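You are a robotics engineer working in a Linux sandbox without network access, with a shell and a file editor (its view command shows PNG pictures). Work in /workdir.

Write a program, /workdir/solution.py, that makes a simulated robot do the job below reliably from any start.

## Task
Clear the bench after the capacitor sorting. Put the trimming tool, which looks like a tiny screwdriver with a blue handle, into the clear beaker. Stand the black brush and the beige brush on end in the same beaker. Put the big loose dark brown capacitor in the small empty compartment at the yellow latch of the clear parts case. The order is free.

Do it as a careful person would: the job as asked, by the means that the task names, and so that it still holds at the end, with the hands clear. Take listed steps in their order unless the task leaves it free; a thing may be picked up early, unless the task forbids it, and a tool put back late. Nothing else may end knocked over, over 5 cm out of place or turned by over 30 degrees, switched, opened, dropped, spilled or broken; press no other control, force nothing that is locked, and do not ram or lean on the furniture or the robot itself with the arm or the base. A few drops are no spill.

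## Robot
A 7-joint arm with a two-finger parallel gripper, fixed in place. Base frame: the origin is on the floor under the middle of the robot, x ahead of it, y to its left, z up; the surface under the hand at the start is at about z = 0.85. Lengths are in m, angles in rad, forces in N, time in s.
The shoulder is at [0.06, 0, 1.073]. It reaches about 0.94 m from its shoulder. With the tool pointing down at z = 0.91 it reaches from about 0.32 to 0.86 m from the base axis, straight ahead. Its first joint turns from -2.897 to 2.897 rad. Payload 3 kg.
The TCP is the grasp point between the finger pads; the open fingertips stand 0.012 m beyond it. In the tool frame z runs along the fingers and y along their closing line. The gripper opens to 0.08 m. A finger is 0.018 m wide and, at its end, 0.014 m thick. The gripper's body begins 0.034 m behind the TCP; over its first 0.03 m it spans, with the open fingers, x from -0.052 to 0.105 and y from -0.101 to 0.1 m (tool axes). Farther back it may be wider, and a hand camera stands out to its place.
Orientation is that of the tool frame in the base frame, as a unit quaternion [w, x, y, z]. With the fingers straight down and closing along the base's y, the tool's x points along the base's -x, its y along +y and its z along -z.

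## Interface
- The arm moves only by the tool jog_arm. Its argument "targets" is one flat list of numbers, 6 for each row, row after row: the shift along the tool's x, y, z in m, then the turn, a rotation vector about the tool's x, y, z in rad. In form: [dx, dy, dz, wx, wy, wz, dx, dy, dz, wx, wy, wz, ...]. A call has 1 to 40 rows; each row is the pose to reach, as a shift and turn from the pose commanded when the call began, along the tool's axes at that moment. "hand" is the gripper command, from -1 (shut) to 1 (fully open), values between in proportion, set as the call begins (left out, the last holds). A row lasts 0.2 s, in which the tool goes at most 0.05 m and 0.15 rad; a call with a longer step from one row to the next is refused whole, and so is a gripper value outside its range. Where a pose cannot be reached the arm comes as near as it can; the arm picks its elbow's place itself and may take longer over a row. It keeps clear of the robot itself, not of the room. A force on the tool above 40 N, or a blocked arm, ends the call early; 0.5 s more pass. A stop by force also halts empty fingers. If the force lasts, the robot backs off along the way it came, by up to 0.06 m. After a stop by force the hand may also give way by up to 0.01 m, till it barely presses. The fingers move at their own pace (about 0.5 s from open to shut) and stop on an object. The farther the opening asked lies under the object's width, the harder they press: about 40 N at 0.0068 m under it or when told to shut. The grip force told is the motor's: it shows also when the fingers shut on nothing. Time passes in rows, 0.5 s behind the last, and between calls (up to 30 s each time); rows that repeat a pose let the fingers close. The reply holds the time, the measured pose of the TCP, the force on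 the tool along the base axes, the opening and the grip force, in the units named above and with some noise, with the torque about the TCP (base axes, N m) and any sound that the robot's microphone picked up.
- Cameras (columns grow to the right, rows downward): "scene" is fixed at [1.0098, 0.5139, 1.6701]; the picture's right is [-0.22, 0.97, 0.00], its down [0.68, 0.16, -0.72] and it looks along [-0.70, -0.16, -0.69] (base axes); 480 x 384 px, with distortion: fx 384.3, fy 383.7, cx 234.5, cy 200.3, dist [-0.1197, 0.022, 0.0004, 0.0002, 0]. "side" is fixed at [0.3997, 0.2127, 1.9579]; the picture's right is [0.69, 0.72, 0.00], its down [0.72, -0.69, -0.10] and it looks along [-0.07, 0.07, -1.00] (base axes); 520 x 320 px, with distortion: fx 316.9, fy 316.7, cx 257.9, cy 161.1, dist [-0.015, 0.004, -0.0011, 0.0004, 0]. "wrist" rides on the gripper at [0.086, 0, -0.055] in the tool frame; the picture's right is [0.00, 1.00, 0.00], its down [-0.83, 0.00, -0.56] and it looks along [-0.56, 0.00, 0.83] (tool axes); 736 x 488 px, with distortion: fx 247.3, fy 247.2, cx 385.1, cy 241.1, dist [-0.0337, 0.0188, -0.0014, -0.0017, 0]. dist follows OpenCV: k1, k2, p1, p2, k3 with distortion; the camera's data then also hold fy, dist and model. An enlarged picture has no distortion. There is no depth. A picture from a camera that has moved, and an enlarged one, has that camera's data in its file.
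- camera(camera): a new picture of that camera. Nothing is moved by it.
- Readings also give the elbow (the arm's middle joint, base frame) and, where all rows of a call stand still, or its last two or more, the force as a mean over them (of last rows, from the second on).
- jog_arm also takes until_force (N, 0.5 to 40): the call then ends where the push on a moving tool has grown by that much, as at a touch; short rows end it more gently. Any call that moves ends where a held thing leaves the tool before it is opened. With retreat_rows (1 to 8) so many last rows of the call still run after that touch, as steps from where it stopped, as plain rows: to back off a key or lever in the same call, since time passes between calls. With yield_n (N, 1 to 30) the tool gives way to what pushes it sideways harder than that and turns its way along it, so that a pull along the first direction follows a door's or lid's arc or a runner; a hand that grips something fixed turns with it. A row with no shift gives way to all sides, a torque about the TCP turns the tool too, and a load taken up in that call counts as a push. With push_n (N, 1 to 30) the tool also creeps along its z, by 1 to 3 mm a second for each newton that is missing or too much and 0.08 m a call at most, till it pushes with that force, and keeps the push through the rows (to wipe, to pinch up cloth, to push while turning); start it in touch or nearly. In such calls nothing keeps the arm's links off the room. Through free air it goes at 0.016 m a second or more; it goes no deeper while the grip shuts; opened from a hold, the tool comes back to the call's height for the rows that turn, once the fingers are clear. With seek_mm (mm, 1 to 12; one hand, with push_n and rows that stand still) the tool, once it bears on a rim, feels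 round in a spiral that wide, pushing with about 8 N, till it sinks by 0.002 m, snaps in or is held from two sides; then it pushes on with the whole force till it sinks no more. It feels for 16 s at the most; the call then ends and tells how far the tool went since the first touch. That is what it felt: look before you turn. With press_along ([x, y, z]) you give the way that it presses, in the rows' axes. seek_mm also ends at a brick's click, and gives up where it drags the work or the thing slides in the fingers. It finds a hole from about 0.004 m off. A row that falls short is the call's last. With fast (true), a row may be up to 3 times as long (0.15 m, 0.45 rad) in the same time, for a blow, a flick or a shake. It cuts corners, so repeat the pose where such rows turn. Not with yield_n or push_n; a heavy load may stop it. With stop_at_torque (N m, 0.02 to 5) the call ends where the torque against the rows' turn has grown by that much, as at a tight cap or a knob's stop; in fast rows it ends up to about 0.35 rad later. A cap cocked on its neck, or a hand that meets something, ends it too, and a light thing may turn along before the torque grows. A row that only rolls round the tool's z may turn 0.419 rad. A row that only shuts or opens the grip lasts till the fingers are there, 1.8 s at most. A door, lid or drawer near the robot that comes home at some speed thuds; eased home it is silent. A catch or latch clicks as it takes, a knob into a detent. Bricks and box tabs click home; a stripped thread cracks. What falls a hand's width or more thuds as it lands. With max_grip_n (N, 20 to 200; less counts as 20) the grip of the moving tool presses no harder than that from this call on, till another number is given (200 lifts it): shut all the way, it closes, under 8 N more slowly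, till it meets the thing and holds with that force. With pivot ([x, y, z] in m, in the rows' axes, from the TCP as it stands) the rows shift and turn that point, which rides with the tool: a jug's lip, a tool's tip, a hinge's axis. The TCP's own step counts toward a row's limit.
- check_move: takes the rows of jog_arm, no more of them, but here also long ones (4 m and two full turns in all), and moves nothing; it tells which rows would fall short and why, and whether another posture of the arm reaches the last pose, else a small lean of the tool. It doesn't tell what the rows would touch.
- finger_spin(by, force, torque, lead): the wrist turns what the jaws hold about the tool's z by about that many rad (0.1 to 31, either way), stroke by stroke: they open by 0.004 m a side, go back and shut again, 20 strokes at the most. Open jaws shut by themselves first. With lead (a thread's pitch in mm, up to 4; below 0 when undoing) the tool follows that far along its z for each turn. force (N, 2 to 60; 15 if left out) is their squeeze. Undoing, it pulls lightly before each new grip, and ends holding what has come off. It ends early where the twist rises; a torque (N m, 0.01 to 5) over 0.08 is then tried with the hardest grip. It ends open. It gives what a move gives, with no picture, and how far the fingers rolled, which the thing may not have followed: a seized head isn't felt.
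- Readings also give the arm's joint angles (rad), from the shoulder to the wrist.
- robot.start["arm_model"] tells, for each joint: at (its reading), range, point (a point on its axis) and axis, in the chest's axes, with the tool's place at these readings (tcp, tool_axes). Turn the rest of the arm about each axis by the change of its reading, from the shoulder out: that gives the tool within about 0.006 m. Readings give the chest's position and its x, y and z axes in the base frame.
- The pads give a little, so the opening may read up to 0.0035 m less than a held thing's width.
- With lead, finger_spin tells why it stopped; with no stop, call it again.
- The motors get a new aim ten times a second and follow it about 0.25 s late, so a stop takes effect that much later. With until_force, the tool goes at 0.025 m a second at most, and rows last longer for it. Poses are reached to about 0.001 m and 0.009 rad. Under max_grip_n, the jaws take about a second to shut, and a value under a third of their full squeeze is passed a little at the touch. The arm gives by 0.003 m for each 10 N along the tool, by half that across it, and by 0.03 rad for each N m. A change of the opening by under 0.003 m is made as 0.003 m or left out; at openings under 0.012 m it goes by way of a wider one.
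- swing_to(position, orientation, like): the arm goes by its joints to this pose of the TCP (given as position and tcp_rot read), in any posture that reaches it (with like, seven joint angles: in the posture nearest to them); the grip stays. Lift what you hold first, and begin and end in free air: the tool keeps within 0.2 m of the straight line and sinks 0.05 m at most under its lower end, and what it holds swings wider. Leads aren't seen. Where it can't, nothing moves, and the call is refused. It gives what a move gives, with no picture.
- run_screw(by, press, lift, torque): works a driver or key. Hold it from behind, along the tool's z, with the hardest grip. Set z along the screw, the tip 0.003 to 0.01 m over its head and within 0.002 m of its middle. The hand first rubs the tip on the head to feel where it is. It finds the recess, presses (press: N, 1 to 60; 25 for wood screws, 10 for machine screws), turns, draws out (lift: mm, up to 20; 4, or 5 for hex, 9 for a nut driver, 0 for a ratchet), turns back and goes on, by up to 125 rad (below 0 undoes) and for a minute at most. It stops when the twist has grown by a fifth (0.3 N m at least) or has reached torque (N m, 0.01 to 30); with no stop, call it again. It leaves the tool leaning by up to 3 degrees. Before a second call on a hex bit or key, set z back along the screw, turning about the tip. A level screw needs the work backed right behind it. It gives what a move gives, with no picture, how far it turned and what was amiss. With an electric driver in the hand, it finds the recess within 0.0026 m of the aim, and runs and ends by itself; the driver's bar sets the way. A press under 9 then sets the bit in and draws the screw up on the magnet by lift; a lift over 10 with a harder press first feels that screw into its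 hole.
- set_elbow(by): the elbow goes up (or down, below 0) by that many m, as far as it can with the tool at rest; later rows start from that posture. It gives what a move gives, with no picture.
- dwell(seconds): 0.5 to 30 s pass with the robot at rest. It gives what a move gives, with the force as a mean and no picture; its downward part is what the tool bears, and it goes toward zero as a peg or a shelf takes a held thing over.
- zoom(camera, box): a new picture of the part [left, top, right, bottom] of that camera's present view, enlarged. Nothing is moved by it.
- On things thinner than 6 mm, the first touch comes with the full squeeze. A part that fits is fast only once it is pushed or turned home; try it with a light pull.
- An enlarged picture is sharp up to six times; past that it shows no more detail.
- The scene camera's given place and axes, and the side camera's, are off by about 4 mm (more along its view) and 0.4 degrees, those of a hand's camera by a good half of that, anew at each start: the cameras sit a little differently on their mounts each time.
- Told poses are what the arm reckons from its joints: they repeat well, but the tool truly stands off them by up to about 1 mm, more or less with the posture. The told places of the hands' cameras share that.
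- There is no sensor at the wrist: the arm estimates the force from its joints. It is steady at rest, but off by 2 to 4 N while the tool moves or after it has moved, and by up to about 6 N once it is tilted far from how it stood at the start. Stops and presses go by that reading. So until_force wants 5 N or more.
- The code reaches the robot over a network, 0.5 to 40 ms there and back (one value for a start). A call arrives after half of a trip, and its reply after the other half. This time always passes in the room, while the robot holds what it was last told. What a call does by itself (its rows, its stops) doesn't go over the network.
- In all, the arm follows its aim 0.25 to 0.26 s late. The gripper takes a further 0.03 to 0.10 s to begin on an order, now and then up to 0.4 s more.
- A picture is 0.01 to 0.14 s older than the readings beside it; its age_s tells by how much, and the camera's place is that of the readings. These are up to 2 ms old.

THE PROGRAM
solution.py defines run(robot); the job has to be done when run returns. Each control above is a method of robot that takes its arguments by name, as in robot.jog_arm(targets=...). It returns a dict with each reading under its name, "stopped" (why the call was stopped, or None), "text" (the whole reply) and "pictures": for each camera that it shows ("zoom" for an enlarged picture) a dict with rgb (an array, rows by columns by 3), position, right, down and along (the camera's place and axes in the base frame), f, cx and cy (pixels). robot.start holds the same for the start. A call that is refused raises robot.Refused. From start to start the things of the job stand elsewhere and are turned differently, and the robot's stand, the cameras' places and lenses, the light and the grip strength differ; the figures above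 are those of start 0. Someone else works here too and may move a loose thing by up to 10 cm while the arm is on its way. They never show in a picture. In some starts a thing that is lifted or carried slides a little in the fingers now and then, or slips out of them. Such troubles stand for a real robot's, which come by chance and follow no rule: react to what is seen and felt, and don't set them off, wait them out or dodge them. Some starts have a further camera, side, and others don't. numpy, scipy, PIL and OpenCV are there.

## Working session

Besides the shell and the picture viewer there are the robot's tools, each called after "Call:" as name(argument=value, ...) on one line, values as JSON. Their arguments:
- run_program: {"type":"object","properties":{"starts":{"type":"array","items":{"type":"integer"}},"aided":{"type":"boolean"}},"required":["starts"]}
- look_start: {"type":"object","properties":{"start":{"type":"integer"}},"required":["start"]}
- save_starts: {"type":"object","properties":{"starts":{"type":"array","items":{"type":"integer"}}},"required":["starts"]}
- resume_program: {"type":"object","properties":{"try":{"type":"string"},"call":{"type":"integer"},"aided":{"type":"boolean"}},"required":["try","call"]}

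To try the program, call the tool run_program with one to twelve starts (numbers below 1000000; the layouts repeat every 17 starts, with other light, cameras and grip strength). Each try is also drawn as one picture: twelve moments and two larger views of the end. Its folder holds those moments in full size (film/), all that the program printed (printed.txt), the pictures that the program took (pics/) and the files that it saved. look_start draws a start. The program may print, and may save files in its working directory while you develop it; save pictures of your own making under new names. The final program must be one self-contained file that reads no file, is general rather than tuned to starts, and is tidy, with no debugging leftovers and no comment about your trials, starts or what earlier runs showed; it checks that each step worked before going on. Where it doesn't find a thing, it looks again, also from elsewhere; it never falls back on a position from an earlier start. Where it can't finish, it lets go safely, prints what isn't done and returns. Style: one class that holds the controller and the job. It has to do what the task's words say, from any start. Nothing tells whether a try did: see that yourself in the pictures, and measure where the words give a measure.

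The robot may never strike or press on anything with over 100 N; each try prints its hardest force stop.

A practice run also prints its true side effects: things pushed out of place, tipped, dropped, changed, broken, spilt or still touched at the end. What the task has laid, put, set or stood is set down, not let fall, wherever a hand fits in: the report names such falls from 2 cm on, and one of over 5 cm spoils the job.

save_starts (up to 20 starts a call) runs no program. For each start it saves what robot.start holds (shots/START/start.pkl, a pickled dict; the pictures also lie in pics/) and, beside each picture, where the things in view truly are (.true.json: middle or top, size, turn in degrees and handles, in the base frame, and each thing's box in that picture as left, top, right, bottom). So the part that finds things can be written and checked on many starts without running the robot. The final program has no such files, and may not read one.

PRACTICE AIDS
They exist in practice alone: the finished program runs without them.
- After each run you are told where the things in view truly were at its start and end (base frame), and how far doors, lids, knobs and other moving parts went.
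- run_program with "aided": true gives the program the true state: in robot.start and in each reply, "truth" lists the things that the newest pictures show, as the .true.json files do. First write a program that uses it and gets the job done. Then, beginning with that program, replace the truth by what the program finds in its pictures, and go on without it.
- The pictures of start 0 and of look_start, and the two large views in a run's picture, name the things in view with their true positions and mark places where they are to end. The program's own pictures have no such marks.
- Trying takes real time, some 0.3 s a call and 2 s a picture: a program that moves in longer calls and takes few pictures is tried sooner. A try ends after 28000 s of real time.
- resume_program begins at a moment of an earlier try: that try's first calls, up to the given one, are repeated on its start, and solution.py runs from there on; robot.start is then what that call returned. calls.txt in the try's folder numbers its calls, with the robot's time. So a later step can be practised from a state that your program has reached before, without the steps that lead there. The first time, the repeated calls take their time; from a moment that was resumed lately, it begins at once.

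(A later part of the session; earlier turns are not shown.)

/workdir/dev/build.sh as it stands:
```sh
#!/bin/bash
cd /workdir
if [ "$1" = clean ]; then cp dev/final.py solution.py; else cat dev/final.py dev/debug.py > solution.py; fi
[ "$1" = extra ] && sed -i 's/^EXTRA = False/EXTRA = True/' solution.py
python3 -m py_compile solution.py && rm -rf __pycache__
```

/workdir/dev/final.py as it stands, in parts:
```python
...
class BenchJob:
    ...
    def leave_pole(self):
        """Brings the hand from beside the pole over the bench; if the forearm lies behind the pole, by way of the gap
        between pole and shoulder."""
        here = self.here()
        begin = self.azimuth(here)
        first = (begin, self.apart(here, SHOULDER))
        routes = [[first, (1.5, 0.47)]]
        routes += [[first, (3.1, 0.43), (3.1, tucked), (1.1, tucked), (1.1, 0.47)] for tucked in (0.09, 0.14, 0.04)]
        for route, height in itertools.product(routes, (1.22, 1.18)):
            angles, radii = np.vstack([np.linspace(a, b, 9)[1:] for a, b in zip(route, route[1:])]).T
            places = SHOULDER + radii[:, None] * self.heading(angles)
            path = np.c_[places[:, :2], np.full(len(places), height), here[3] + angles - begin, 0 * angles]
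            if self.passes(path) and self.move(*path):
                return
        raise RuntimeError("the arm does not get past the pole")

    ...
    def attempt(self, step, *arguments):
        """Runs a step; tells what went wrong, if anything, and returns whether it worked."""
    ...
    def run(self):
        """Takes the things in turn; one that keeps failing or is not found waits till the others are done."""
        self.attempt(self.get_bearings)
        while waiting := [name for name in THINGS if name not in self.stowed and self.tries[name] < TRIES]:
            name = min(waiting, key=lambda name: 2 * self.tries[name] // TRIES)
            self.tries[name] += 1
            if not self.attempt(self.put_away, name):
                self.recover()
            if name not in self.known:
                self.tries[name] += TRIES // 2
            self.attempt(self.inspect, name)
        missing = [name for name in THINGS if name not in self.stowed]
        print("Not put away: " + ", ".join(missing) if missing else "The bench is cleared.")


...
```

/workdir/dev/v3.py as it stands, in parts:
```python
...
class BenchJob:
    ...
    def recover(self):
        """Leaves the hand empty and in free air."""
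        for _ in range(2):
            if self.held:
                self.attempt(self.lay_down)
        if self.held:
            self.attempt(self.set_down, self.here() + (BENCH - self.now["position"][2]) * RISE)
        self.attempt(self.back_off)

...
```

```bash
cd /workdir && python3 - <<'EOF'
p='dev/final.py'; s=open(p).read()
def rep(a,b):
    global s
    assert s.count(a)==1,(a,s.count(a)); s=s.replace(a,b)
rep('''        """Brings the hand from beside the pole over the bench; if the forearm lies behind the pole, by way of the gap
        between pole and shoulder."""
''','''        """Brings the hand from beside the pole over the bench; a route is angles and radii round the shoulder.

        A forearm that lies behind the pole only gets free if the hand passes between pole and shoulder.
        """
''')
rep('''        self.attempt(self.get_bearings)
''','''        for _ in range(2):
            if self.attempt(self.get_bearings):
                break
''')
open(p,'w').write(s)
EOF
dev/build.sh clean; cp dev/final.py dev/v7.py; awk 'length>120' solution.py | wc -l; diff dev/v6.py solution.py
```

```text
0
298a299,301
>     def passes(self, path):
>         return "would fall short" not in self.robot.check_move(targets=self.rows(path))
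> 
303,304c306,324
<         return (self.apart(self.wrist(path), POLE).min() > 0.17
<                 and "would fall short" not in self.robot.check_move(targets=self.rows(np.vstack([path, goal]))))
---
>         return self.apart(self.wrist(path), POLE).min() > 0.17 and self.passes(np.vstack([path, goal]))
> 
>     def leave_pole(self):
>         """Brings the hand from beside the pole over the bench; a route is angles and radii round the shoulder.
> 
>         A forearm that lies behind the pole only gets free if the hand passes between pole and shoulder.
>         """
>         here = self.here()
>         begin = self.azimuth(here)
>         first = (begin, self.apart(here, SHOULDER))
>         routes = [[first, (1.5, 0.47)]]
>         routes += [[first, (3.1, 0.43), (3.1, tucked), (1.1, tucked), (1.1, 0.47)] for tucked in (0.09, 0.14, 0.04)]
>         for route, height in itertools.product(routes, (1.22, 1.18)):
>             angles, radii = np.vstack([np.linspace(a, b, 9)[1:] for a, b in zip(route, route[1:])]).T
>             places = SHOULDER + radii[:, None] * self.heading(angles)
>             path = np.c_[places[:, :2], np.full(len(places), height), here[3] + angles - begin, 0 * angles]
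>             if self.passes(path) and self.move(*path):
>                 return
>         raise RuntimeError("the arm does not get past the pole")
964a985,986
>         if self.azimuth(self.now["position"]) > 1.8:
>             self.leave_pole()
971c993,995
<         self.attempt(self.get_bearings)
---
>         for _ in range(2):
>             if self.attempt(self.get_bearings):
>                 break
```

Call:
run_program(starts=[124,125,126,127,128,129,130,131,132,133,134,135], aided=false)

```text
start 124: the program ran to its end; ended at 222 s after 137 calls; force stops 0; side effects: none; picture: runs/031_start124/film.png
truly, at the start (base frame, m): trimming tool middle [0.15, 0.525, 0.854], turned 150.0 degrees; lab beaker middle [0.335, 0.27, 0.897], turned -152.0 degrees; board brush middle [0.232, 0.43, 0.855], turned -148.0 degrees; flux brush middle [0.487, 0.29, 0.855], turned 24.0 degrees; 4700 microfarad radial capacitor middle [0.135, 0.624, 0.859], turned 78.0 degrees; empty latch compartment top [0.445, 0.713, 0.852], turned -60.0 degrees
truly, at the end (base frame, m): trimming tool middle [0.322, 0.282, 0.894], turned -46.0 degrees; lab beaker middle [0.335, 0.27, 0.897], turned -152.0 degrees; board brush middle [0.331, 0.274, 0.915], turned 133.0 degrees; flux brush middle [0.343, 0.254, 0.918], turned -9.0 degrees; 4700 microfarad radial capacitor middle [0.441, 0.721, 0.861], turned 120.0 degrees; empty latch compartment top [0.445, 0.713, 0.852], turned -60.0 degrees; case latch middle [0.404, 0.689, 0.907], slid to 0.0 (shut 0.012, open 0.0); film capacitor middle [0.353, 0.682, 0.861], turned 168.0 degrees; film capacitor middle [0.384, 0.662, 0.861], turned -135.0 degrees; film capacitor middle [0.363, 0.654, 0.861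], turned -64.0 degrees; film capacitor middle [0.367, 0.691, 0.854], turned -47.0 degrees; film capacitor middle [0.387, 0.67, 0.854], turned -149.0 degrees; film capacitor middle [0.348, 0.67, 0.854], turned 77.0 degrees; film capacitor middle [0.377, 0.705, 0.854], turned 131.0 degrees; film capacitor middle [0.384, 0.633, 0.861], turned -165.0 degrees; film capacitor middle [0.401, 0.684, 0.855], turned 121.0 degrees
truly, parts that move: alcohol pump dish slides from 0 (shut) to 7 (open) mm: -0 at the start, -0 to -0 on the way, -0 at the end; case latch slides from 12 (shut) to 0 (open) mm: 0 at the start, 0 to 0 on the way, 0 at the end
Putting away the trimming tool.
Putting away the black brush.
Trouble: it slipped from the fingers.
Putting away the black brush.
Putting away the beige brush.
Putting away the capacitor.
The bench is cleared.

start 125: the program ran to its end; ended at 237 s after 147 calls; force stops 0; side effects: none; picture: runs/031_start125/film.png
truly, at the start (base frame, m): trimming tool middle [0.275, 0.415, 0.854], turned -160.0 degrees; lab beaker middle [0.375, 0.234, 0.897], turned -128.0 degrees; board brush middle [0.095, 0.456, 0.855], turned -50.0 degrees; flux brush middle [0.46, 0.188, 0.855], turned 62.0 degrees; 4700 microfarad radial capacitor middle [0.178, 0.601, 0.859], turned -160.0 degrees; empty latch compartment top [0.48, 0.678, 0.852], turned -60.0 degrees; 680 microfarad radial capacitor middle [0.418, 0.503, 0.856], turned -50.0 degrees; 680 microfarad radial capacitor middle [0.423, 0.52, 0.856], turned -37.0 degrees; 680 microfarad radial capacitor middle [0.43, 0.505, 0.858], turned 143.0 degrees; 680 microfarad radial capacitor middle [0.43, 0.485, 0.856], turned 166.0 degrees; film capacitor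 middle [0.339, 0.63, 0.854], turned -91.0 degrees; 680 microfarad radial capacitor middle [0.429, 0.53, 0.856], turned -89.0 degrees; film capacitor middle [0.367, 0.612, 0.854], turned 42.0 degrees; 680 microfarad radial capacitor middle [0.443, 0.513, 0.856], turned 142.0 degrees; 680 microfarad radial capacitor middle [0.441, 0.53, 0.86], turned -89.0 degrees; 1000 microfarad axial capacitor middle [0.277, 0.675, 0.857], turned 19.0 degrees
truly, at the end (base frame, m): trimming tool middle [0.369, 0.237, 0.884], turned -144.0 degrees; lab beaker middle [0.375, 0.234, 0.897], turned -128.0 degrees; board brush middle [0.366, 0.236, 0.914], turned 126.0 degrees; flux brush middle [0.377, 0.229, 0.918], turned -176.0 degrees; 4700 microfarad radial capacitor middle [0.475, 0.686, 0.861], turned 121.0 degrees; empty latch compartment top [0.48, 0.678, 0.852], turned -60.0 degrees; case latch middle [0.44, 0.654, 0.907], slid to 0.0 (shut 0.012, open 0.0); film capacitor middle [0.389, 0.646, 0.861], turned 168.0 degrees; 22 microfarad axial capacitor middle [0.421, 0.727, 0.874], turned -42.0 degrees; film capacitor middle [0.419, 0.627, 0.861], turned -135.0 degrees; 47 microfarad 25 volt radial capacitor middle [0.434, 0.704, 0.864], turned -47.0 degrees; film capacitor middle [0.413, 0.67, 0.854], turned 131.0 degrees; film capacitor middle [0.402, 0.656, 0.854], turned -47.0 degrees; film capacitor middle [0.399, 0.619, 0.861], turned -64.0 degrees; 470 microfarad 25 volt radial capacitor middle [0.423, 0.723, 0.866], turned -131.0 degrees; bead capacitor middle [0.447, 0.71, 0.864], turned -12.0 degrees
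truly, parts that move: case latch slides from 12 (shut) to 0 (open) mm: 0 at the start, 0 to 0 on the way, 0 at the end; alcohol pump dish slides from 0 (shut) to 7 (open) mm: -0 at the start, -0 to -0 on the way, -0 at the end
Putting away the trimming tool.
Putting away the black brush.
Putting away the beige brush.
Putting away the capacitor.
The bench is cleared.

start 126: the program ran to its end; ended at 297 s after 180 calls; force stops 0; side effects: none; picture: runs/031_start126/film.png
truly, at the start (base frame, m): trimming tool middle [0.462, 0.329, 0.854], turned 83.0 degrees; lab beaker middle [0.511, -0.226, 0.897], turned -81.0 degrees; board brush middle [0.36, 0.257, 0.855], turned 45.0 degrees; flux brush middle [0.504, -0.046, 0.855], turned -174.0 degrees; 4700 microfarad radial capacitor middle [0.394, 0.364, 0.859], turned 141.0 degrees; empty latch compartment top [0.768, 0.189, 0.852], turned -105.0 degrees; 680 microfarad radial capacitor middle [0.601, 0.11, 0.856], turned -95.0 degrees; 680 microfarad radial capacitor middle [0.617, 0.118, 0.856], turned -82.0 degrees; 680 microfarad radial capacitor middle [0.611, 0.103, 0.858], turned 98.0 degrees; 680 microfarad radial capacitor middle [0.597, 0.089, 0.856], turned 121.0 degrees; 680 microfarad radial capacitor middle [0.628, 0.121, 0.856], turned -134.0 degrees; 680 microfarad radial capacitor middle [0.636, 0.112, 0.86], turned -134.0 degrees; case latch middle [0.724, 0.201, 0.907], slid to 0.0 (shut 0.012, open 0.0); 680 microfarad radial capacitor middle [0.626, 0.099, 0.856], turned 97.0 degrees; 680 microfarad radial capacitor middle [0.641, 0.099, 0.859], turned -134.0 degrees; 680 microfarad radial capacitor middle [0.622, 0.073, 0.859], turned 94.0 degrees
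truly, at the end (base frame, m): trimming tool middle [0.529, -0.221, 0.894], turned -143.0 degrees; lab beaker middle [0.511, -0.226, 0.897], turned -81.0 degrees; board brush middle [0.525, -0.232, 0.918], turned 1.0 degrees; flux brush middle [0.508, -0.239, 0.916], turned -53.0 degrees; 4700 microfarad radial capacitor middle [0.776, 0.197, 0.861], turned 68.0 degrees; empty latch compartment top [0.768, 0.189, 0.852], turned -105.0 degrees; case latch middle [0.724, 0.201, 0.907], slid to 0.0 (shut 0.012, open 0.0); 22 microfarad axial capacitor middle [0.762, 0.266, 0.874], turned -87.0 degrees; 47 microfarad 25 volt radial capacitor middle [0.755, 0.241, 0.864], turned -92.0 degrees; 470 microfarad 25 volt radial capacitor middle [0.761, 0.262, 0.866], turned -176.0 degrees; bead capacitor middle [0.769, 0.235, 0.864], turned -57.0 degrees; 22 microfarad radial capacitor middle [0.786, 0.242, 0.869], turned -33.0 degrees; film capacitor middle [0.682, 0.232, 0.861], turned 123.0 degrees; film capacitor middle [0.715, 0.232, 0.854], turned 86.0 degrees; 22 microfarad radial capacitor middle [0.772, 0.26, 0.866], turned -102.0 degrees; 470 microfarad 25 volt radial capacitor middle [0.766, 0.251, 0.86], turned 6.0 degrees
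truly, parts that move: case latch slides from 12 (shut) to 0 (open) mm: 0 at the start, 0 to 0 on the way, 0 at the end; fan switch slides from 0 (shut) to 14 (open) mm: 0 at the start, 0 to 0 on the way, 0 at the end; alcohol pump dish slides from 0 (shut) to 7 (open) mm: -0 at the start, -0 to -0 on the way, -0 at the end
Putting away the trimming tool.
Putting away the black brush.
Putting away the beige brush.
Trouble: the arm fell short of its aim.
Putting away the beige brush.
Putting away the capacitor.
The bench is cleared.

start 127: the program ran to its end; ended at 231 s after 152 calls; force stops 0; side effects: none; picture: runs/031_start127/film.png
truly, at the start (base frame, m): trimming tool middle [0.064, 0.502, 0.854], turned 131.0 degrees; lab beaker middle [0.43, 0.387, 0.897], turned 130.0 degrees; board brush middle [0.234, 0.41, 0.855], turned 7.0 degrees; flux brush middle [0.419, 0.208, 0.855], turned -95.0 degrees; 4700 microfarad radial capacitor middle [0.075, 0.592, 0.859], turned -119.0 degrees; empty latch compartment top [0.445, 0.713, 0.852], turned -60.0 degrees; 1000 microfarad axial capacitor middle [0.157, 0.726, 0.857], turned 18.0 degrees; 1000 microfarad axial capacitor middle [0.201, 0.719, 0.857], turned 31.0 degrees; 1000 microfarad axial capacitor middle [0.185, 0.731, 0.858], turned 31.0 degrees; 1000 microfarad axial capacitor middle [0.242, 0.71, 0.857], turned 19.0 degrees; 1000 microfarad axial capacitor middle [0.233, 0.723, 0.86], turned -158.0 degrees; 1000 microfarad axial capacitor middle [0.153, 0.751, 0.857], turned -115.0 degrees; 1000 microfarad axial capacitor middle [0.136, 0.751, 0.862], turned 67.0 degrees; 1000 microfarad axial capacitor middle [0.212, 0.742, 0.857], turned 20.0 degrees; film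 capacitor middle [0.304, 0.666, 0.854], turned -91.0 degrees; 1000 microfarad axial capacitor middle [0.266, 0.712, 0.86], turned 91.0 degrees
truly, at the end (base frame, m): trimming tool middle [0.431, 0.389, 0.884], turned -36.0 degrees; lab beaker middle [0.43, 0.387, 0.897], turned 130.0 degrees; board brush middle [0.444, 0.396, 0.92], turned -29.0 degrees; flux brush middle [0.428, 0.39, 0.916], turned 78.0 degrees; 4700 microfarad radial capacitor middle [0.075, 0.592, 0.859], turned -119.0 degrees; empty latch compartment top [0.445, 0.713, 0.852], turned -60.0 degrees; 680 microfarad radial capacitor middle [0.382, 0.538, 0.856], turned -50.0 degrees; 680 microfarad radial capacitor middle [0.388, 0.555, 0.856], turned -37.0 degrees; 680 microfarad radial capacitor middle [0.395, 0.541, 0.858], turned 143.0 degrees; 680 microfarad radial capacitor middle [0.395, 0.521, 0.856], turned 166.0 degrees; 680 microfarad radial capacitor middle [0.394, 0.565, 0.856], turned -89.0 degrees; 680 microfarad radial capacitor middle [0.408, 0.548, 0.856], turned 142.0 degrees; 680 microfarad radial capacitor middle [0.406, 0.565, 0.86], turned -89.0 degrees; 680 microfarad radial capacitor middle [0.424, 0.527, 0.859], turned 139.0 degrees; 680 microfarad radial capacitor middle [0.418, 0.559, 0.859], turned -89.0 degrees; 680 microfarad radial capacitor middle [0.43, 0.537, 0.86], turned 141.0 degrees
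truly, parts that move: alcohol pump dish slides from 0 (shut) to 7 (open) mm: -0 at the start, -0 to -0 on the way, -0 at the end; case latch slides from 12 (shut) to 0 (open) mm: 0 at the start, 0 to 0 on the way, 0 at the end
Putting away the trimming tool.
Putting away the black brush.
Trouble: the arm fell short of its aim.
Putting away the beige brush.
Putting away the capacitor.
Trouble: the arm fell short of its aim.
Trouble: the arm fell short of its aim.
Putting away the capacitor.
Trouble: the arm fell short of its aim.
Trouble: the arm fell short of its aim.
Putting away the capacitor.
Trouble: the arm fell short of its aim.
Trouble: the arm fell short of its aim.
Putting away the capacitor.
Trouble: the arm fell short of its aim.
Trouble: the arm fell short of its aim.
Putting away the capacitor.
Trouble: the arm fell short of its aim.
Trouble: the arm fell short of its aim.
Putting away the capacitor.
Trouble: the arm fell short of its aim.
Trouble: the arm fell short of its aim.
Putting away the capacitor.
Trouble: the arm fell short of its aim.
Trouble: the arm fell short of its aim.
Putting away the capacitor.
Trouble: the arm fell short of its aim.
Trouble: the arm fell short of its aim.
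Putting away the capacitor.
Trouble: the arm fell short of its aim.
Trouble: the arm fell short of its aim.
Putting away the capacitor.
Trouble: the arm fell short of its aim.
Trouble: the arm fell short of its aim.
Not put away: capacitor

start 128: the program ran to its end; ended at 201 s after 124 calls; force stops 0; side effects: none; picture: runs/031_start128/film.png
truly, at the start (base frame, m): trimming tool middle [0.38, 0.147, 0.854], turned -107.0 degrees; lab beaker middle [0.461, -0.042, 0.897], turned 30.0 degrees; board brush middle [0.47, 0.135, 0.855], turned 92.0 degrees; flux brush middle [0.583, -0.147, 0.855], turned -92.0 degrees; 4700 microfarad radial capacitor middle [0.397, 0.411, 0.859], turned -64.0 degrees; empty latch compartment top [0.819, 0.239, 0.852], turned -105.0 degrees; 1000 microfarad axial capacitor middle [0.625, 0.452, 0.857], turned -27.0 degrees; 1000 microfarad axial capacitor middle [0.651, 0.416, 0.857], turned -14.0 degrees; 1000 microfarad axial capacitor middle [0.648, 0.436, 0.858], turned -14.0 degrees; 1000 microfarad axial capacitor middle [0.673, 0.381, 0.857], turned -26.0 degrees; 1000 microfarad axial capacitor middle [0.628, 0.485, 0.862], turned 22.0 degrees; 1000 microfarad axial capacitor middle [0.639, 0.472, 0.857], turned -160.0 degrees; 1000 microfarad axial capacitor middle [0.676, 0.396, 0.86], turned 157.0 degrees; film capacitor middle [0.686, 0.306, 0.854], turned -136.0 degrees; 680 microfarad radial capacitor middle [0.651, 0.16, 0.856], turned -95.0 degrees; 1000 microfarad axial capacitor middle [0.674, 0.425, 0.857], turned -25.0 degrees
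truly, at the end (base frame, m): trimming tool middle [0.461, -0.041, 0.884], turned -103.0 degrees; lab beaker middle [0.461, -0.041, 0.897], turned 30.0 degrees; board brush middle [0.442, -0.03, 0.92], turned 153.0 degrees; flux brush middle [0.463, -0.039, 0.917], turned 133.0 degrees; 4700 microfarad radial capacitor middle [0.82, 0.241, 0.861], turned -105.0 degrees; empty latch compartment top [0.819, 0.239, 0.852], turned -105.0 degrees; case latch middle [0.774, 0.251, 0.907], slid to 0.0 (shut 0.012, open 0.0); film capacitor middle [0.732, 0.282, 0.861], turned 123.0 degrees; film capacitor middle [0.74, 0.246, 0.861], turned -180.0 degrees; 22 microfarad axial capacitor middle [0.812, 0.316, 0.874], turned -87.0 degrees; film capacitor middle [0.72, 0.256, 0.861], turned -109.0 degrees; 47 microfarad 25 volt radial capacitor middle [0.805, 0.29, 0.864], turned -92.0 degrees; film capacitor middle [0.748, 0.279, 0.854], turned -93.0 degrees; film capacitor middle [0.766, 0.282, 0.854], turned 86.0 degrees; film capacitor middle [0.748, 0.25, 0.854], turned 166.0 degrees; 470 microfarad 25 volt radial capacitor middle [0.811, 0.312, 0.866], turned -176.0 degrees
truly, parts that move: fan switch slides from 0 (shut) to 14 (open) mm: 0 at the start, 0 to 0 on the way, 0 at the end; case latch slides from 12 (shut) to 0 (open) mm: 0 at the start, 0 to 0 on the way, 0 at the end
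Putting away the trimming tool.
Putting away the black brush.
Putting away the beige brush.
Putting away the capacitor.
The bench is cleared.

start 129: the program ran to its end; ended at 254 s after 147 calls; force stops 0; side effects: none; picture: runs/031_start129/film.png
truly, at the start (base frame, m): trimming tool middle [0.1, 0.673, 0.854], turned -158.0 degrees; lab beaker middle [0.383, 0.185, 0.897], turned 114.0 degrees; board brush middle [0.254, 0.398, 0.855], turned 90.0 degrees; flux brush middle [0.613, 0.195, 0.855], turned 174.0 degrees; 4700 microfarad radial capacitor middle [0.071, 0.559, 0.859], turned -43.0 degrees; empty latch compartment top [0.445, 0.713, 0.852], turned -60.0 degrees
truly, at the end (base frame, m): trimming tool middle [0.381, 0.188, 0.883], turned 180.0 degrees; lab beaker middle [0.383, 0.185, 0.897], turned 114.0 degrees; board brush middle [0.378, 0.196, 0.92], turned -66.0 degrees; flux brush middle [0.392, 0.171, 0.92], turned -32.0 degrees; 4700 microfarad radial capacitor middle [0.445, 0.712, 0.861], turned -59.0 degrees; empty latch compartment top [0.445, 0.713, 0.852], turned -60.0 degrees; case latch middle [0.404, 0.689, 0.907], slid to 0.0 (shut 0.012, open 0.0); film capacitor middle [0.353, 0.682, 0.861], turned 168.0 degrees; film capacitor middle [0.384, 0.662, 0.861], turned -135.0 degrees; film capacitor middle [0.363, 0.654, 0.861], turned -64.0 degrees; film capacitor middle [0.367, 0.691, 0.854], turned -47.0 degrees; film capacitor middle [0.387, 0.67, 0.854], turned -149.0 degrees; film capacitor middle [0.384, 0.633, 0.861], turned -165.0 degrees; film capacitor middle [0.348, 0.67, 0.854], turned 77.0 degrees; film capacitor middle [0.377, 0.705, 0.854], turned 131.0 degrees; film capacitor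 middle [0.401, 0.684, 0.855], turned 121.0 degrees
truly, parts that move: alcohol pump dish slides from 0 (shut) to 7 (open) mm: -0 at the start, -0 to -0 on the way, -0 at the end; case latch slides from 12 (shut) to 0 (open) mm: 0 at the start, 0 to 0 on the way, 0 at the end; fan switch slides from 0 (shut) to 14 (open) mm: 0 at the start, 0 to 0 on the way, 0 at the end
Putting away the trimming tool.
Putting away the black brush.
Putting away the beige brush.
Putting away the capacitor.
The bench is cleared.

start 130: the program ran to its end; ended at 192 s after 112 calls; force stops 0; side effects: none; picture: runs/031_start130/film.png
truly, at the start (base frame, m): trimming tool middle [0.044, 0.505, 0.854], turned 172.0 degrees; lab beaker middle [0.346, 0.305, 0.897], turned -96.0 degrees; board brush middle [0.256, 0.447, 0.855], turned -89.0 degrees; flux brush middle [0.448, 0.17, 0.855], turned 41.0 degrees; 4700 microfarad radial capacitor middle [0.11, 0.619, 0.859], turned -102.0 degrees; empty latch compartment top [0.409, 0.677, 0.852], turned -60.0 degrees; 680 microfarad radial capacitor middle [0.36, 0.485, 0.856], turned 166.0 degrees; 680 microfarad radial capacitor middle [0.359, 0.505, 0.858], turned 143.0 degrees; 680 microfarad radial capacitor middle [0.347, 0.502, 0.856], turned -50.0 degrees; 680 microfarad radial capacitor middle [0.388, 0.492, 0.859], turned 139.0 degrees; 680 microfarad radial capacitor middle [0.395, 0.502, 0.86], turned 141.0 degrees; 680 microfarad radial capacitor middle [0.372, 0.513, 0.856], turned 142.0 degrees; 680 microfarad radial capacitor middle [0.353, 0.52, 0.856], turned -37.0 degrees; 680 microfarad radial capacitor middle [0.391, 0.515, 0.86], turned 173.0 degrees; 680 microfarad radial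 capacitor middle [0.383, 0.524, 0.859], turned -89.0 degrees; case latch middle [0.369, 0.654, 0.907], slid to 0.0 (shut 0.012, open 0.0)
truly, at the end (base frame, m): trimming tool middle [0.345, 0.3, 0.884], turned -50.0 degrees; lab beaker middle [0.346, 0.305, 0.897], turned -96.0 degrees; board brush middle [0.343, 0.302, 0.916], turned -169.0 degrees; flux brush middle [0.352, 0.321, 0.92], turned 133.0 degrees; 4700 microfarad radial capacitor middle [0.406, 0.686, 0.861], turned -59.0 degrees; empty latch compartment top [0.409, 0.677, 0.852], turned -60.0 degrees; case latch middle [0.369, 0.654, 0.907], slid to 0.0 (shut 0.012, open 0.0); 22 microfarad axial capacitor middle [0.35, 0.727, 0.874], turned -42.0 degrees; 47 microfarad 25 volt radial capacitor middle [0.364, 0.704, 0.864], turned -47.0 degrees; 470 microfarad 25 volt radial capacitor middle [0.353, 0.723, 0.866], turned -131.0 degrees; bead capacitor middle [0.377, 0.71, 0.864], turned -12.0 degrees; film capacitor middle [0.318, 0.646, 0.861], turned 168.0 degrees; 22 microfarad radial capacitor middle [0.384, 0.727, 0.869], turned 12.0 degrees; film capacitor middle [0.342, 0.67, 0.854], turned 131.0 degrees; film capacitor middle [0.349, 0.627, 0.861], turned -135.0 degrees; 470 microfarad 25 volt radial capacitor middle [0.37, 0.705, 0.857], turned 121.0 degrees
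truly, parts that move: case latch slides from 12 (shut) to 0 (open) mm: 0 at the start, 0 to 0 on the way, 0 at the end; alcohol pump dish slides from 0 (shut) to 7 (open) mm: -0 at the start, -0 to -0 on the way, -0 at the end; fan switch slides from 0 (shut) to 14 (open) mm: 0 at the start, 0 to 0 on the way, 0 at the end
Putting away the trimming tool.
Putting away the black brush.
Putting away the beige brush.
Putting away the capacitor.
The bench is cleared.

start 131: the program ran to its end; ended at 180 s after 112 calls; force stops 0; side effects: none; picture: runs/031_start131/film.png
truly, at the start (base frame, m): trimming tool middle [0.317, 0.45, 0.854], turned -171.0 degrees; lab beaker middle [0.428, 0.294, 0.897], turned 155.0 degrees; board brush middle [0.097, 0.484, 0.855], turned -160.0 degrees; flux brush middle [0.491, 0.124, 0.855], turned 178.0 degrees; 4700 microfarad radial capacitor middle [0.174, 0.57, 0.859], turned -50.0 degrees; empty latch compartment top [0.48, 0.677, 0.852], turned -60.0 degrees
truly, at the end (base frame, m): trimming tool middle [0.428, 0.299, 0.888], turned -49.0 degrees; lab beaker middle [0.428, 0.294, 0.897], turned 155.0 degrees; board brush middle [0.435, 0.302, 0.915], turned 90.0 degrees; flux brush middle [0.421, 0.297, 0.917], turned 74.0 degrees; 4700 microfarad radial capacitor middle [0.477, 0.684, 0.861], turned -58.0 degrees; empty latch compartment top [0.48, 0.677, 0.852], turned -60.0 degrees; case latch middle [0.44, 0.654, 0.907], slid to 0.0 (shut 0.012, open 0.0); film capacitor middle [0.389, 0.646, 0.861], turned 168.0 degrees; 22 microfarad axial capacitor middle [0.421, 0.727, 0.874], turned -42.0 degrees; film capacitor middle [0.419, 0.627, 0.861], turned -135.0 degrees; 47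 microfarad 25 volt radial capacitor middle [0.435, 0.704, 0.864], turned -47.0 degrees; film capacitor middle [0.413, 0.67, 0.854], turned 131.0 degrees; film capacitor middle [0.402, 0.655, 0.854], turned -48.0 degrees; film capacitor middle [0.399, 0.619, 0.861], turned -64.0 degrees; 470 microfarad 25 volt radial capacitor middle [0.423, 0.723, 0.866], turned -131.0 degrees; bead capacitor middle [0.448, 0.71, 0.864], turned -12.0 degrees
truly, parts that move: alcohol pump dish slides from 0 (shut) to 7 (open) mm: -0 at the start, -0 to -0 on the way, -0 at the end; case latch slides from 12 (shut) to 0 (open) mm: 0 at the start, 0 to 0 on the way, 0 at the end
Putting away the trimming tool.
Putting away the black brush.
Putting away the beige brush.
Putting away the capacitor.
The bench is cleared.

start 132: the program ran to its end; ended at 191 s after 114 calls; force stops 0; side effects: none; picture: runs/031_start132/film.png
truly, at the start (base frame, m): trimming tool middle [0.054, 0.538, 0.854], turned -161.0 degrees; lab beaker middle [0.244, 0.302, 0.897], turned 103.0 degrees; board brush middle [0.149, 0.548, 0.855], turned -138.0 degrees; flux brush middle [0.572, 0.176, 0.855], turned 175.0 degrees; 4700 microfarad radial capacitor middle [0.105, 0.626, 0.859], turned 57.0 degrees; empty latch compartment top [0.409, 0.677, 0.852], turned -60.0 degrees; 1000 microfarad axial capacitor middle [0.122, 0.691, 0.857], turned 18.0 degrees; 1000 microfarad axial capacitor middle [0.101, 0.716, 0.862], turned 67.0 degrees; 1000 microfarad axial capacitor middle [0.118, 0.715, 0.857], turned -115.0 degrees; 1000 microfarad axial capacitor middle [0.15, 0.696, 0.858], turned 31.0 degrees; 1000 microfarad axial capacitor middle [0.166, 0.684, 0.857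], turned 31.0 degrees; 1000 microfarad axial capacitor middle [0.141, 0.724, 0.857], turned 89.0 degrees; 1000 microfarad axial capacitor middle [0.111, 0.751, 0.858], turned 78.0 degrees; 1000 microfarad axial capacitor middle [0.129, 0.75, 0.857], turned 75.0 degrees; 1000 microfarad axial capacitor middle [0.176, 0.706, 0.857], turned 20.0 degrees; 1000 microfarad axial capacitor middle [0.206, 0.675, 0.857], turned 19.0 degrees
truly, at the end (base frame, m): trimming tool middle [0.237, 0.297, 0.885], turned -57.0 degrees; lab beaker middle [0.244, 0.302, 0.897], turned 103.0 degrees; board brush middle [0.236, 0.301, 0.914], turned 176.0 degrees; flux brush middle [0.235, 0.317, 0.917], turned -171.0 degrees; 4700 microfarad radial capacitor middle [0.405, 0.686, 0.861], turned 121.0 degrees; empty latch compartment top [0.409, 0.677, 0.852], turned -60.0 degrees; case latch middle [0.369, 0.654, 0.907], slid to 0.0 (shut 0.012, open 0.0); 22 microfarad axial capacitor middle [0.35, 0.727, 0.874], turned -42.0 degrees; 47 microfarad 25 volt radial capacitor middle [0.364, 0.704, 0.864], turned -47.0 degrees; 470 microfarad 25 volt radial capacitor middle [0.353, 0.723, 0.866], turned -131.0 degrees; bead capacitor middle [0.377, 0.71, 0.864], turned -12.0 degrees; film capacitor middle [0.318, 0.646, 0.861], turned 168.0 degrees; 22 microfarad radial capacitor middle [0.384, 0.727, 0.869], turned 12.0 degrees; film capacitor middle [0.342, 0.67, 0.854], turned 131.0 degrees; film capacitor middle [0.349, 0.627, 0.861], turned -135.0 degrees; 22 microfarad radial capacitor middle [0.362, 0.73, 0.866], turned -57.0 degrees
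truly, parts that move: alcohol pump dish slides from 0 (shut) to 7 (open) mm: -0 at the start, -0 to -0 on the way, -0 at the end; fan switch slides from 0 (shut) to 14 (open) mm: 0 at the start, 0 to 0 on the way, 0 at the end; case latch slides from 12 (shut) to 0 (open) mm: 0 at the start, 0 to 0 on the way, 0 at the end
Putting away the trimming tool.
Putting away the black brush.
Putting away the beige brush.
Putting away the capacitor.
The bench is cleared.

start 133: the program ran to its end; ended at 188 s after 113 calls; force stops 0; side effects: none; picture: runs/031_start133/film.png
truly, at the start (base frame, m): trimming tool middle [0.143, 0.528, 0.854], turned 1.0 degrees; lab beaker middle [0.345, 0.248, 0.897], turned 127.0 degrees; board brush middle [0.258, 0.458, 0.855], turned 171.0 degrees; flux brush middle [0.514, 0.197, 0.855], turned -12.0 degrees; 4700 microfarad radial capacitor middle [0.045, 0.556, 0.859], turned 101.0 degrees; empty latch compartment top [0.445, 0.713, 0.852], turned -60.0 degrees; 680 microfarad radial capacitor middle [0.395, 0.521, 0.856], turned 166.0 degrees; 680 microfarad radial capacitor middle [0.382, 0.538, 0.856], turned -50.0 degrees; 680 microfarad radial capacitor middle [0.395, 0.541, 0.858], turned 143.0 degrees; 680 microfarad radial capacitor middle [0.424, 0.527, 0.859], turned 139.0 degrees
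truly, at the end (base frame, m): trimming tool middle [0.342, 0.245, 0.884], turned -45.0 degrees; lab beaker middle [0.345, 0.248, 0.897], turned 127.0 degrees; board brush middle [0.339, 0.251, 0.915], turned -163.0 degrees; flux brush middle [0.352, 0.246, 0.919], turned 156.0 degrees; 4700 microfarad radial capacitor middle [0.441, 0.721, 0.861], turned 121.0 degrees; empty latch compartment top [0.445, 0.713, 0.852], turned -60.0 degrees; case latch middle [0.405, 0.689, 0.907], slid to 0.0 (shut 0.012, open 0.0); film capacitor middle [0.354, 0.681, 0.861], turned 168.0 degrees; film capacitor middle [0.384, 0.662, 0.861], turned -135.0 degrees; film capacitor middle [0.363, 0.654, 0.861], turned -64.0 degrees; film capacitor middle [0.367, 0.691, 0.854], turned -48.0 degrees; film capacitor middle [0.388, 0.67, 0.854], turned -149.0 degrees; film capacitor middle [0.348, 0.67, 0.854], turned 77.0 degrees; film capacitor middle [0.384, 0.633, 0.861], turned -165.0 degrees; film capacitor middle [0.377, 0.705, 0.854], turned 131.0 degrees; film capacitor middle [0.346, 0.711, 0.854], turned 130.0 degrees
truly, parts that move: alcohol pump dish slides from 0 (shut) to 7 (open) mm: -0 at the start, -0 to -0 on the way, -0 at the end; case latch slides from 12 (shut) to 0 (open) mm: 0 at the start, 0 to 0 on the way, 0 at the end; fan switch slides from 0 (shut) to 14 (open) mm: 0 at the start, 0 to 0 on the way, 0 at the end
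Putting away the trimming tool.
Putting away the black brush.
Putting away the beige brush.
Putting away the capacitor.
The bench is cleared.

start 134: the program ran to its end; ended at 243 s after 145 calls; force stops 0; side effects: none; picture: runs/031_start134/film.png
truly, at the start (base frame, m): trimming tool middle [0.288, 0.463, 0.854], turned 65.0 degrees; lab beaker middle [0.483, 0.101, 0.897], turned 96.0 degrees; board brush middle [0.122, 0.461, 0.855], turned -144.0 degrees; flux brush middle [0.579, 0.091, 0.855], turned -130.0 degrees; 4700 microfarad radial capacitor middle [0.218, 0.626, 0.859], turned 97.0 degrees; empty latch compartment top [0.48, 0.677, 0.852], turned -60.0 degrees
truly, at the end (base frame, m): trimming tool middle [0.477, 0.101, 0.884], turned -82.0 degrees; lab beaker middle [0.483, 0.101, 0.897], turned 96.0 degrees; board brush middle [0.476, 0.105, 0.914], turned 157.0 degrees; flux brush middle [0.496, 0.117, 0.92], turned 124.0 degrees; 4700 microfarad radial capacitor middle [0.477, 0.683, 0.861], turned 121.0 degrees; empty latch compartment top [0.48, 0.677, 0.852], turned -60.0 degrees; case latch middle [0.44, 0.654, 0.907], slid to 0.0 (shut 0.012, open 0.0); film capacitor middle [0.389, 0.646, 0.861], turned 168.0 degrees; 22 microfarad axial capacitor middle [0.421, 0.727, 0.874], turned -42.0 degrees; film capacitor middle [0.419, 0.627, 0.861], turned -135.0 degrees; 47 microfarad 25 volt radial capacitor middle [0.435, 0.704, 0.864], turned -47.0 degrees; film capacitor middle [0.413, 0.67, 0.854], turned 131.0 degrees; film capacitor middle [0.402, 0.655, 0.854], turned -48.0 degrees; film capacitor middle [0.399, 0.619, 0.861], turned -64.0 degrees; 470 microfarad 25 volt radial capacitor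 middle [0.423, 0.723, 0.866], turned -131.0 degrees; bead capacitor middle [0.448, 0.71, 0.864], turned -12.0 degrees
truly, parts that move: case latch slides from 12 (shut) to 0 (open) mm: 0 at the start, 0 to 0 on the way, 0 at the end; alcohol pump dish slides from 0 (shut) to 7 (open) mm: -0 at the start, -0 to -0 on the way, -0 at the end; fan switch slides from 0 (shut) to 14 (open) mm: 0 at the start, 0 to 0 on the way, 0 at the end
Putting away the trimming tool.
Putting away the black brush.
Putting away the beige brush.
Trouble: it is no longer under the hand.
Putting away the beige brush.
Putting away the capacitor.
The bench is cleared.

start 135: the program ran to its end; ended at 192 s after 112 calls; force stops 0; side effects: none; picture: runs/031_start135/film.png
truly, at the start (base frame, m): trimming tool middle [-0.012, 0.501, 0.854], turned 157.0 degrees; lab beaker middle [0.522, 0.198, 0.897], turned 62.0 degrees; board brush middle [0.171, 0.443, 0.855], turned -168.0 degrees; flux brush middle [0.217, 0.306, 0.855], turned 159.0 degrees; 4700 microfarad radial capacitor middle [0.09, 0.589, 0.859], turned -82.0 degrees; empty latch compartment top [0.409, 0.677, 0.852], turned -60.0 degrees; stock sheet middle [0.622, 0.367, 0.85], its own corners [[0.441, 0.381, 0.851], [0.67, 0.192, 0.85], [0.803, 0.354, 0.851], [0.574, 0.543, 0.85]], 100% lying open
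truly, at the end (base frame, m): trimming tool middle [0.525, 0.22, 0.895], turned -105.0 degrees; lab beaker middle [0.522, 0.198, 0.897], turned 62.0 degrees; board brush middle [0.533, 0.209, 0.918], turned 55.0 degrees; flux brush middle [0.529, 0.19, 0.915], turned -12.0 degrees; 4700 microfarad radial capacitor middle [0.406, 0.682, 0.861], turned -58.0 degrees; empty latch compartment top [0.409, 0.677, 0.852], turned -60.0 degrees; case latch middle [0.369, 0.654, 0.907], slid to 0.0 (shut 0.012, open 0.0); 22 microfarad axial capacitor middle [0.35, 0.727, 0.874], turned -42.0 degrees; 47 microfarad 25 volt radial capacitor middle [0.364, 0.704, 0.864], turned -47.0 degrees; 470 microfarad 25 volt radial capacitor middle [0.353, 0.723, 0.866], turned -131.0 degrees; bead capacitor middle [0.377, 0.71, 0.864], turned -12.0 degrees; film capacitor middle [0.318, 0.646, 0.861], turned 168.0 degrees; 22 microfarad radial capacitor middle [0.384, 0.727, 0.869], turned 12.0 degrees; film capacitor middle [0.342, 0.67, 0.854], turned 131.0 degrees; film capacitor middle [0.349, 0.627, 0.861], turned -135.0 degrees; 22 microfarad radial capacitor middle [0.362, 0.73, 0.866], turned -57.0 degrees
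truly, parts that move: alcohol pump dish slides from 0 (shut) to 7 (open) mm: -0 at the start, -0 to -0 on the way, -0 at the end; fan switch slides from 0 (shut) to 14 (open) mm: 0 at the start, 0 to 0 on the way, 0 at the end; case latch slides from 12 (shut) to 0 (open) mm: 0 at the start, 0 to 0 on the way, 0 at the end
Putting away the trimming tool.
Putting away the black brush.
Putting away the beige brush.
Putting away the capacitor.
The bench is cleared.
```

View /workdir/runs/031_start127/film.png

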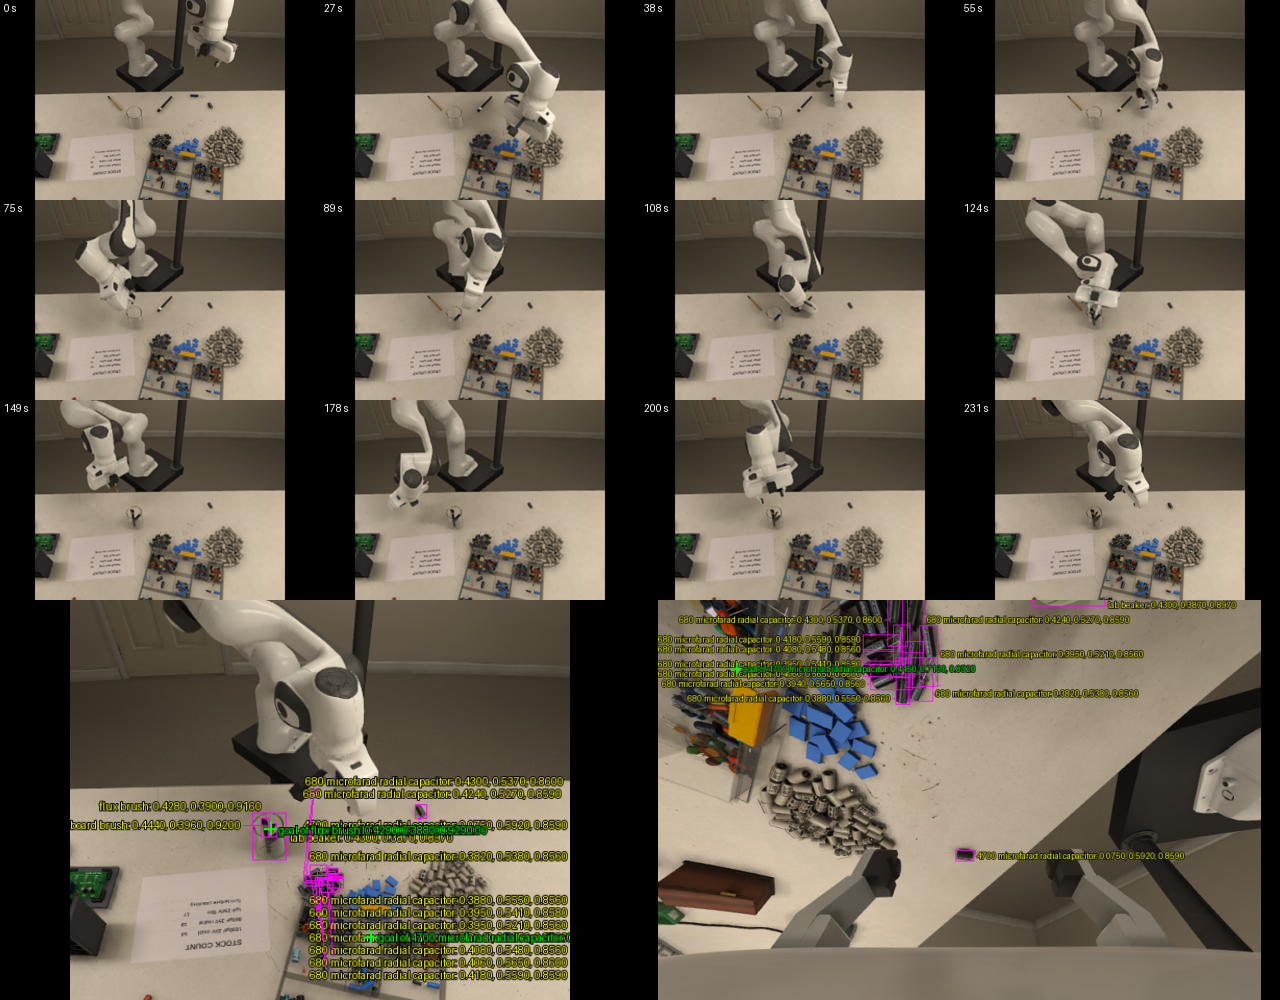

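```bash
cd /workdir && for s in 127 126; do tr '\n' ';' < runs/031_start$s/calls.txt | sed 's/ s / /g; s/jog_arm/j/g; s/camera/C/g; s/check_move/k/g; s/\.[0-9] / /g' | cut -c450-1750; echo; done
```

```text
59 98 C;60 99 k;61 101 j;62 101 C;63 102 j;64 105 j;65 106 j;66 108 j;67 109 j;68 110 k;69 111 j;70 114 j;71 114 C;72 118 j;73 123 j;74 125 j;75 126 j;76 128 j;77 130 j;78 133 j;79 134 j;80 134 C;81 134 k;82 136 j;83 136 C;84 137 j;85 140 j;86 142 j;87 143 j;88 144 j;89 147 k;90 148 k;91 149 j;92 156 j;93 157 j;94 159 j;95 160 j;96 161 j;97 164 j;98 164 C;99 164 k;100 168 j;101 168 C;102 169 j;103 172 j;104 173 j;105 175 j;106 176 j;107 177 k;108 178 j;109 181 j;110 181 C;111 183 j;112 188 j;113 190 j;114 191 j;115 193 j;116 194 j;117 198 j;118 198 C;119 200 j;120 200 C;121 203 j;122 203 C;123 207 j;124 208 j;125 209 j;126 209 j;127 210 j;128 211 j;129 212 j;130 213 j;131 214 j;132 214 j;133 215 j;134 216 j;135 217 j;136 217 j;137 218 j;138 219 j;139 220 j;140 220 j;141 221 j;142 223 j;143 223 j;144 224 j;145 225 j;146 226 j;147 226 j;148 227 j;149 228 j;150 229 j;151 230 j;152 230 j;

 99 C;60 100 k;61 102 j;62 102 C;63 103 j;64 105 j;65 107 j;66 108 j;67 110 j;68 111 k;69 111 j;70 116 j;71 116 C;72 117 j;73 122 j;74 123 j;75 125 j;76 127 j;77 128 j;78 131 j;79 131 C;80 132 j;81 132 C;82 136 j;83 136 C;84 140 j;85 140 C;86 141 k;87 143 j;88 143 C;89 144 j;90 147 j;91 148 j;92 150 j;93 151 j;94 151 k;95 151 k;96 152 j;97 157 j;98 158 j;99 159 j;100 160 j;101 162 j;102 165 j;103 165 C;104 165 k;105 169 j;106 169 C;107 170 j;108 173 j;109 175 j;110 176 j;111 178 j;112 179 k;113 179 j;114 185 j;115 185 C;116 187 j;117 192 j;118 194 k;119 194 k;120 195 j;121 199 j;122 205 j;123 207 j;124 208 j;125 210 j;126 211 j;127 213 j;128 214 j;129 214 C;130 216 j;131 216 C;132 219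 j;133 219 C;134 223 j;135 223 C;136 223 k;137 226 j;138 226 C;139 226 j;140 229 j;141 231 j;142 232 j;143 233 j;144 234 k;145 236 j;146 240 j;147 240 C;148 241 j;149 247 j;150 248 j;151 250 j;152 252 j;153 253 j;154 256 j;155 256 C;156 258 j;157 258 C;158 261 j;159 261 C;160 267 j;161 267 C;162 268 k;163 272 j;164 272 C;165 274 j;166 276 j;167 278 j;168 279 j;169 281 j;170 281 k;171 281 j;172 285 j;173 285 C;174 288 j;175 290 j;176 291 j;177 293 j;178 294 j;179 297 j;180 297 C;
```

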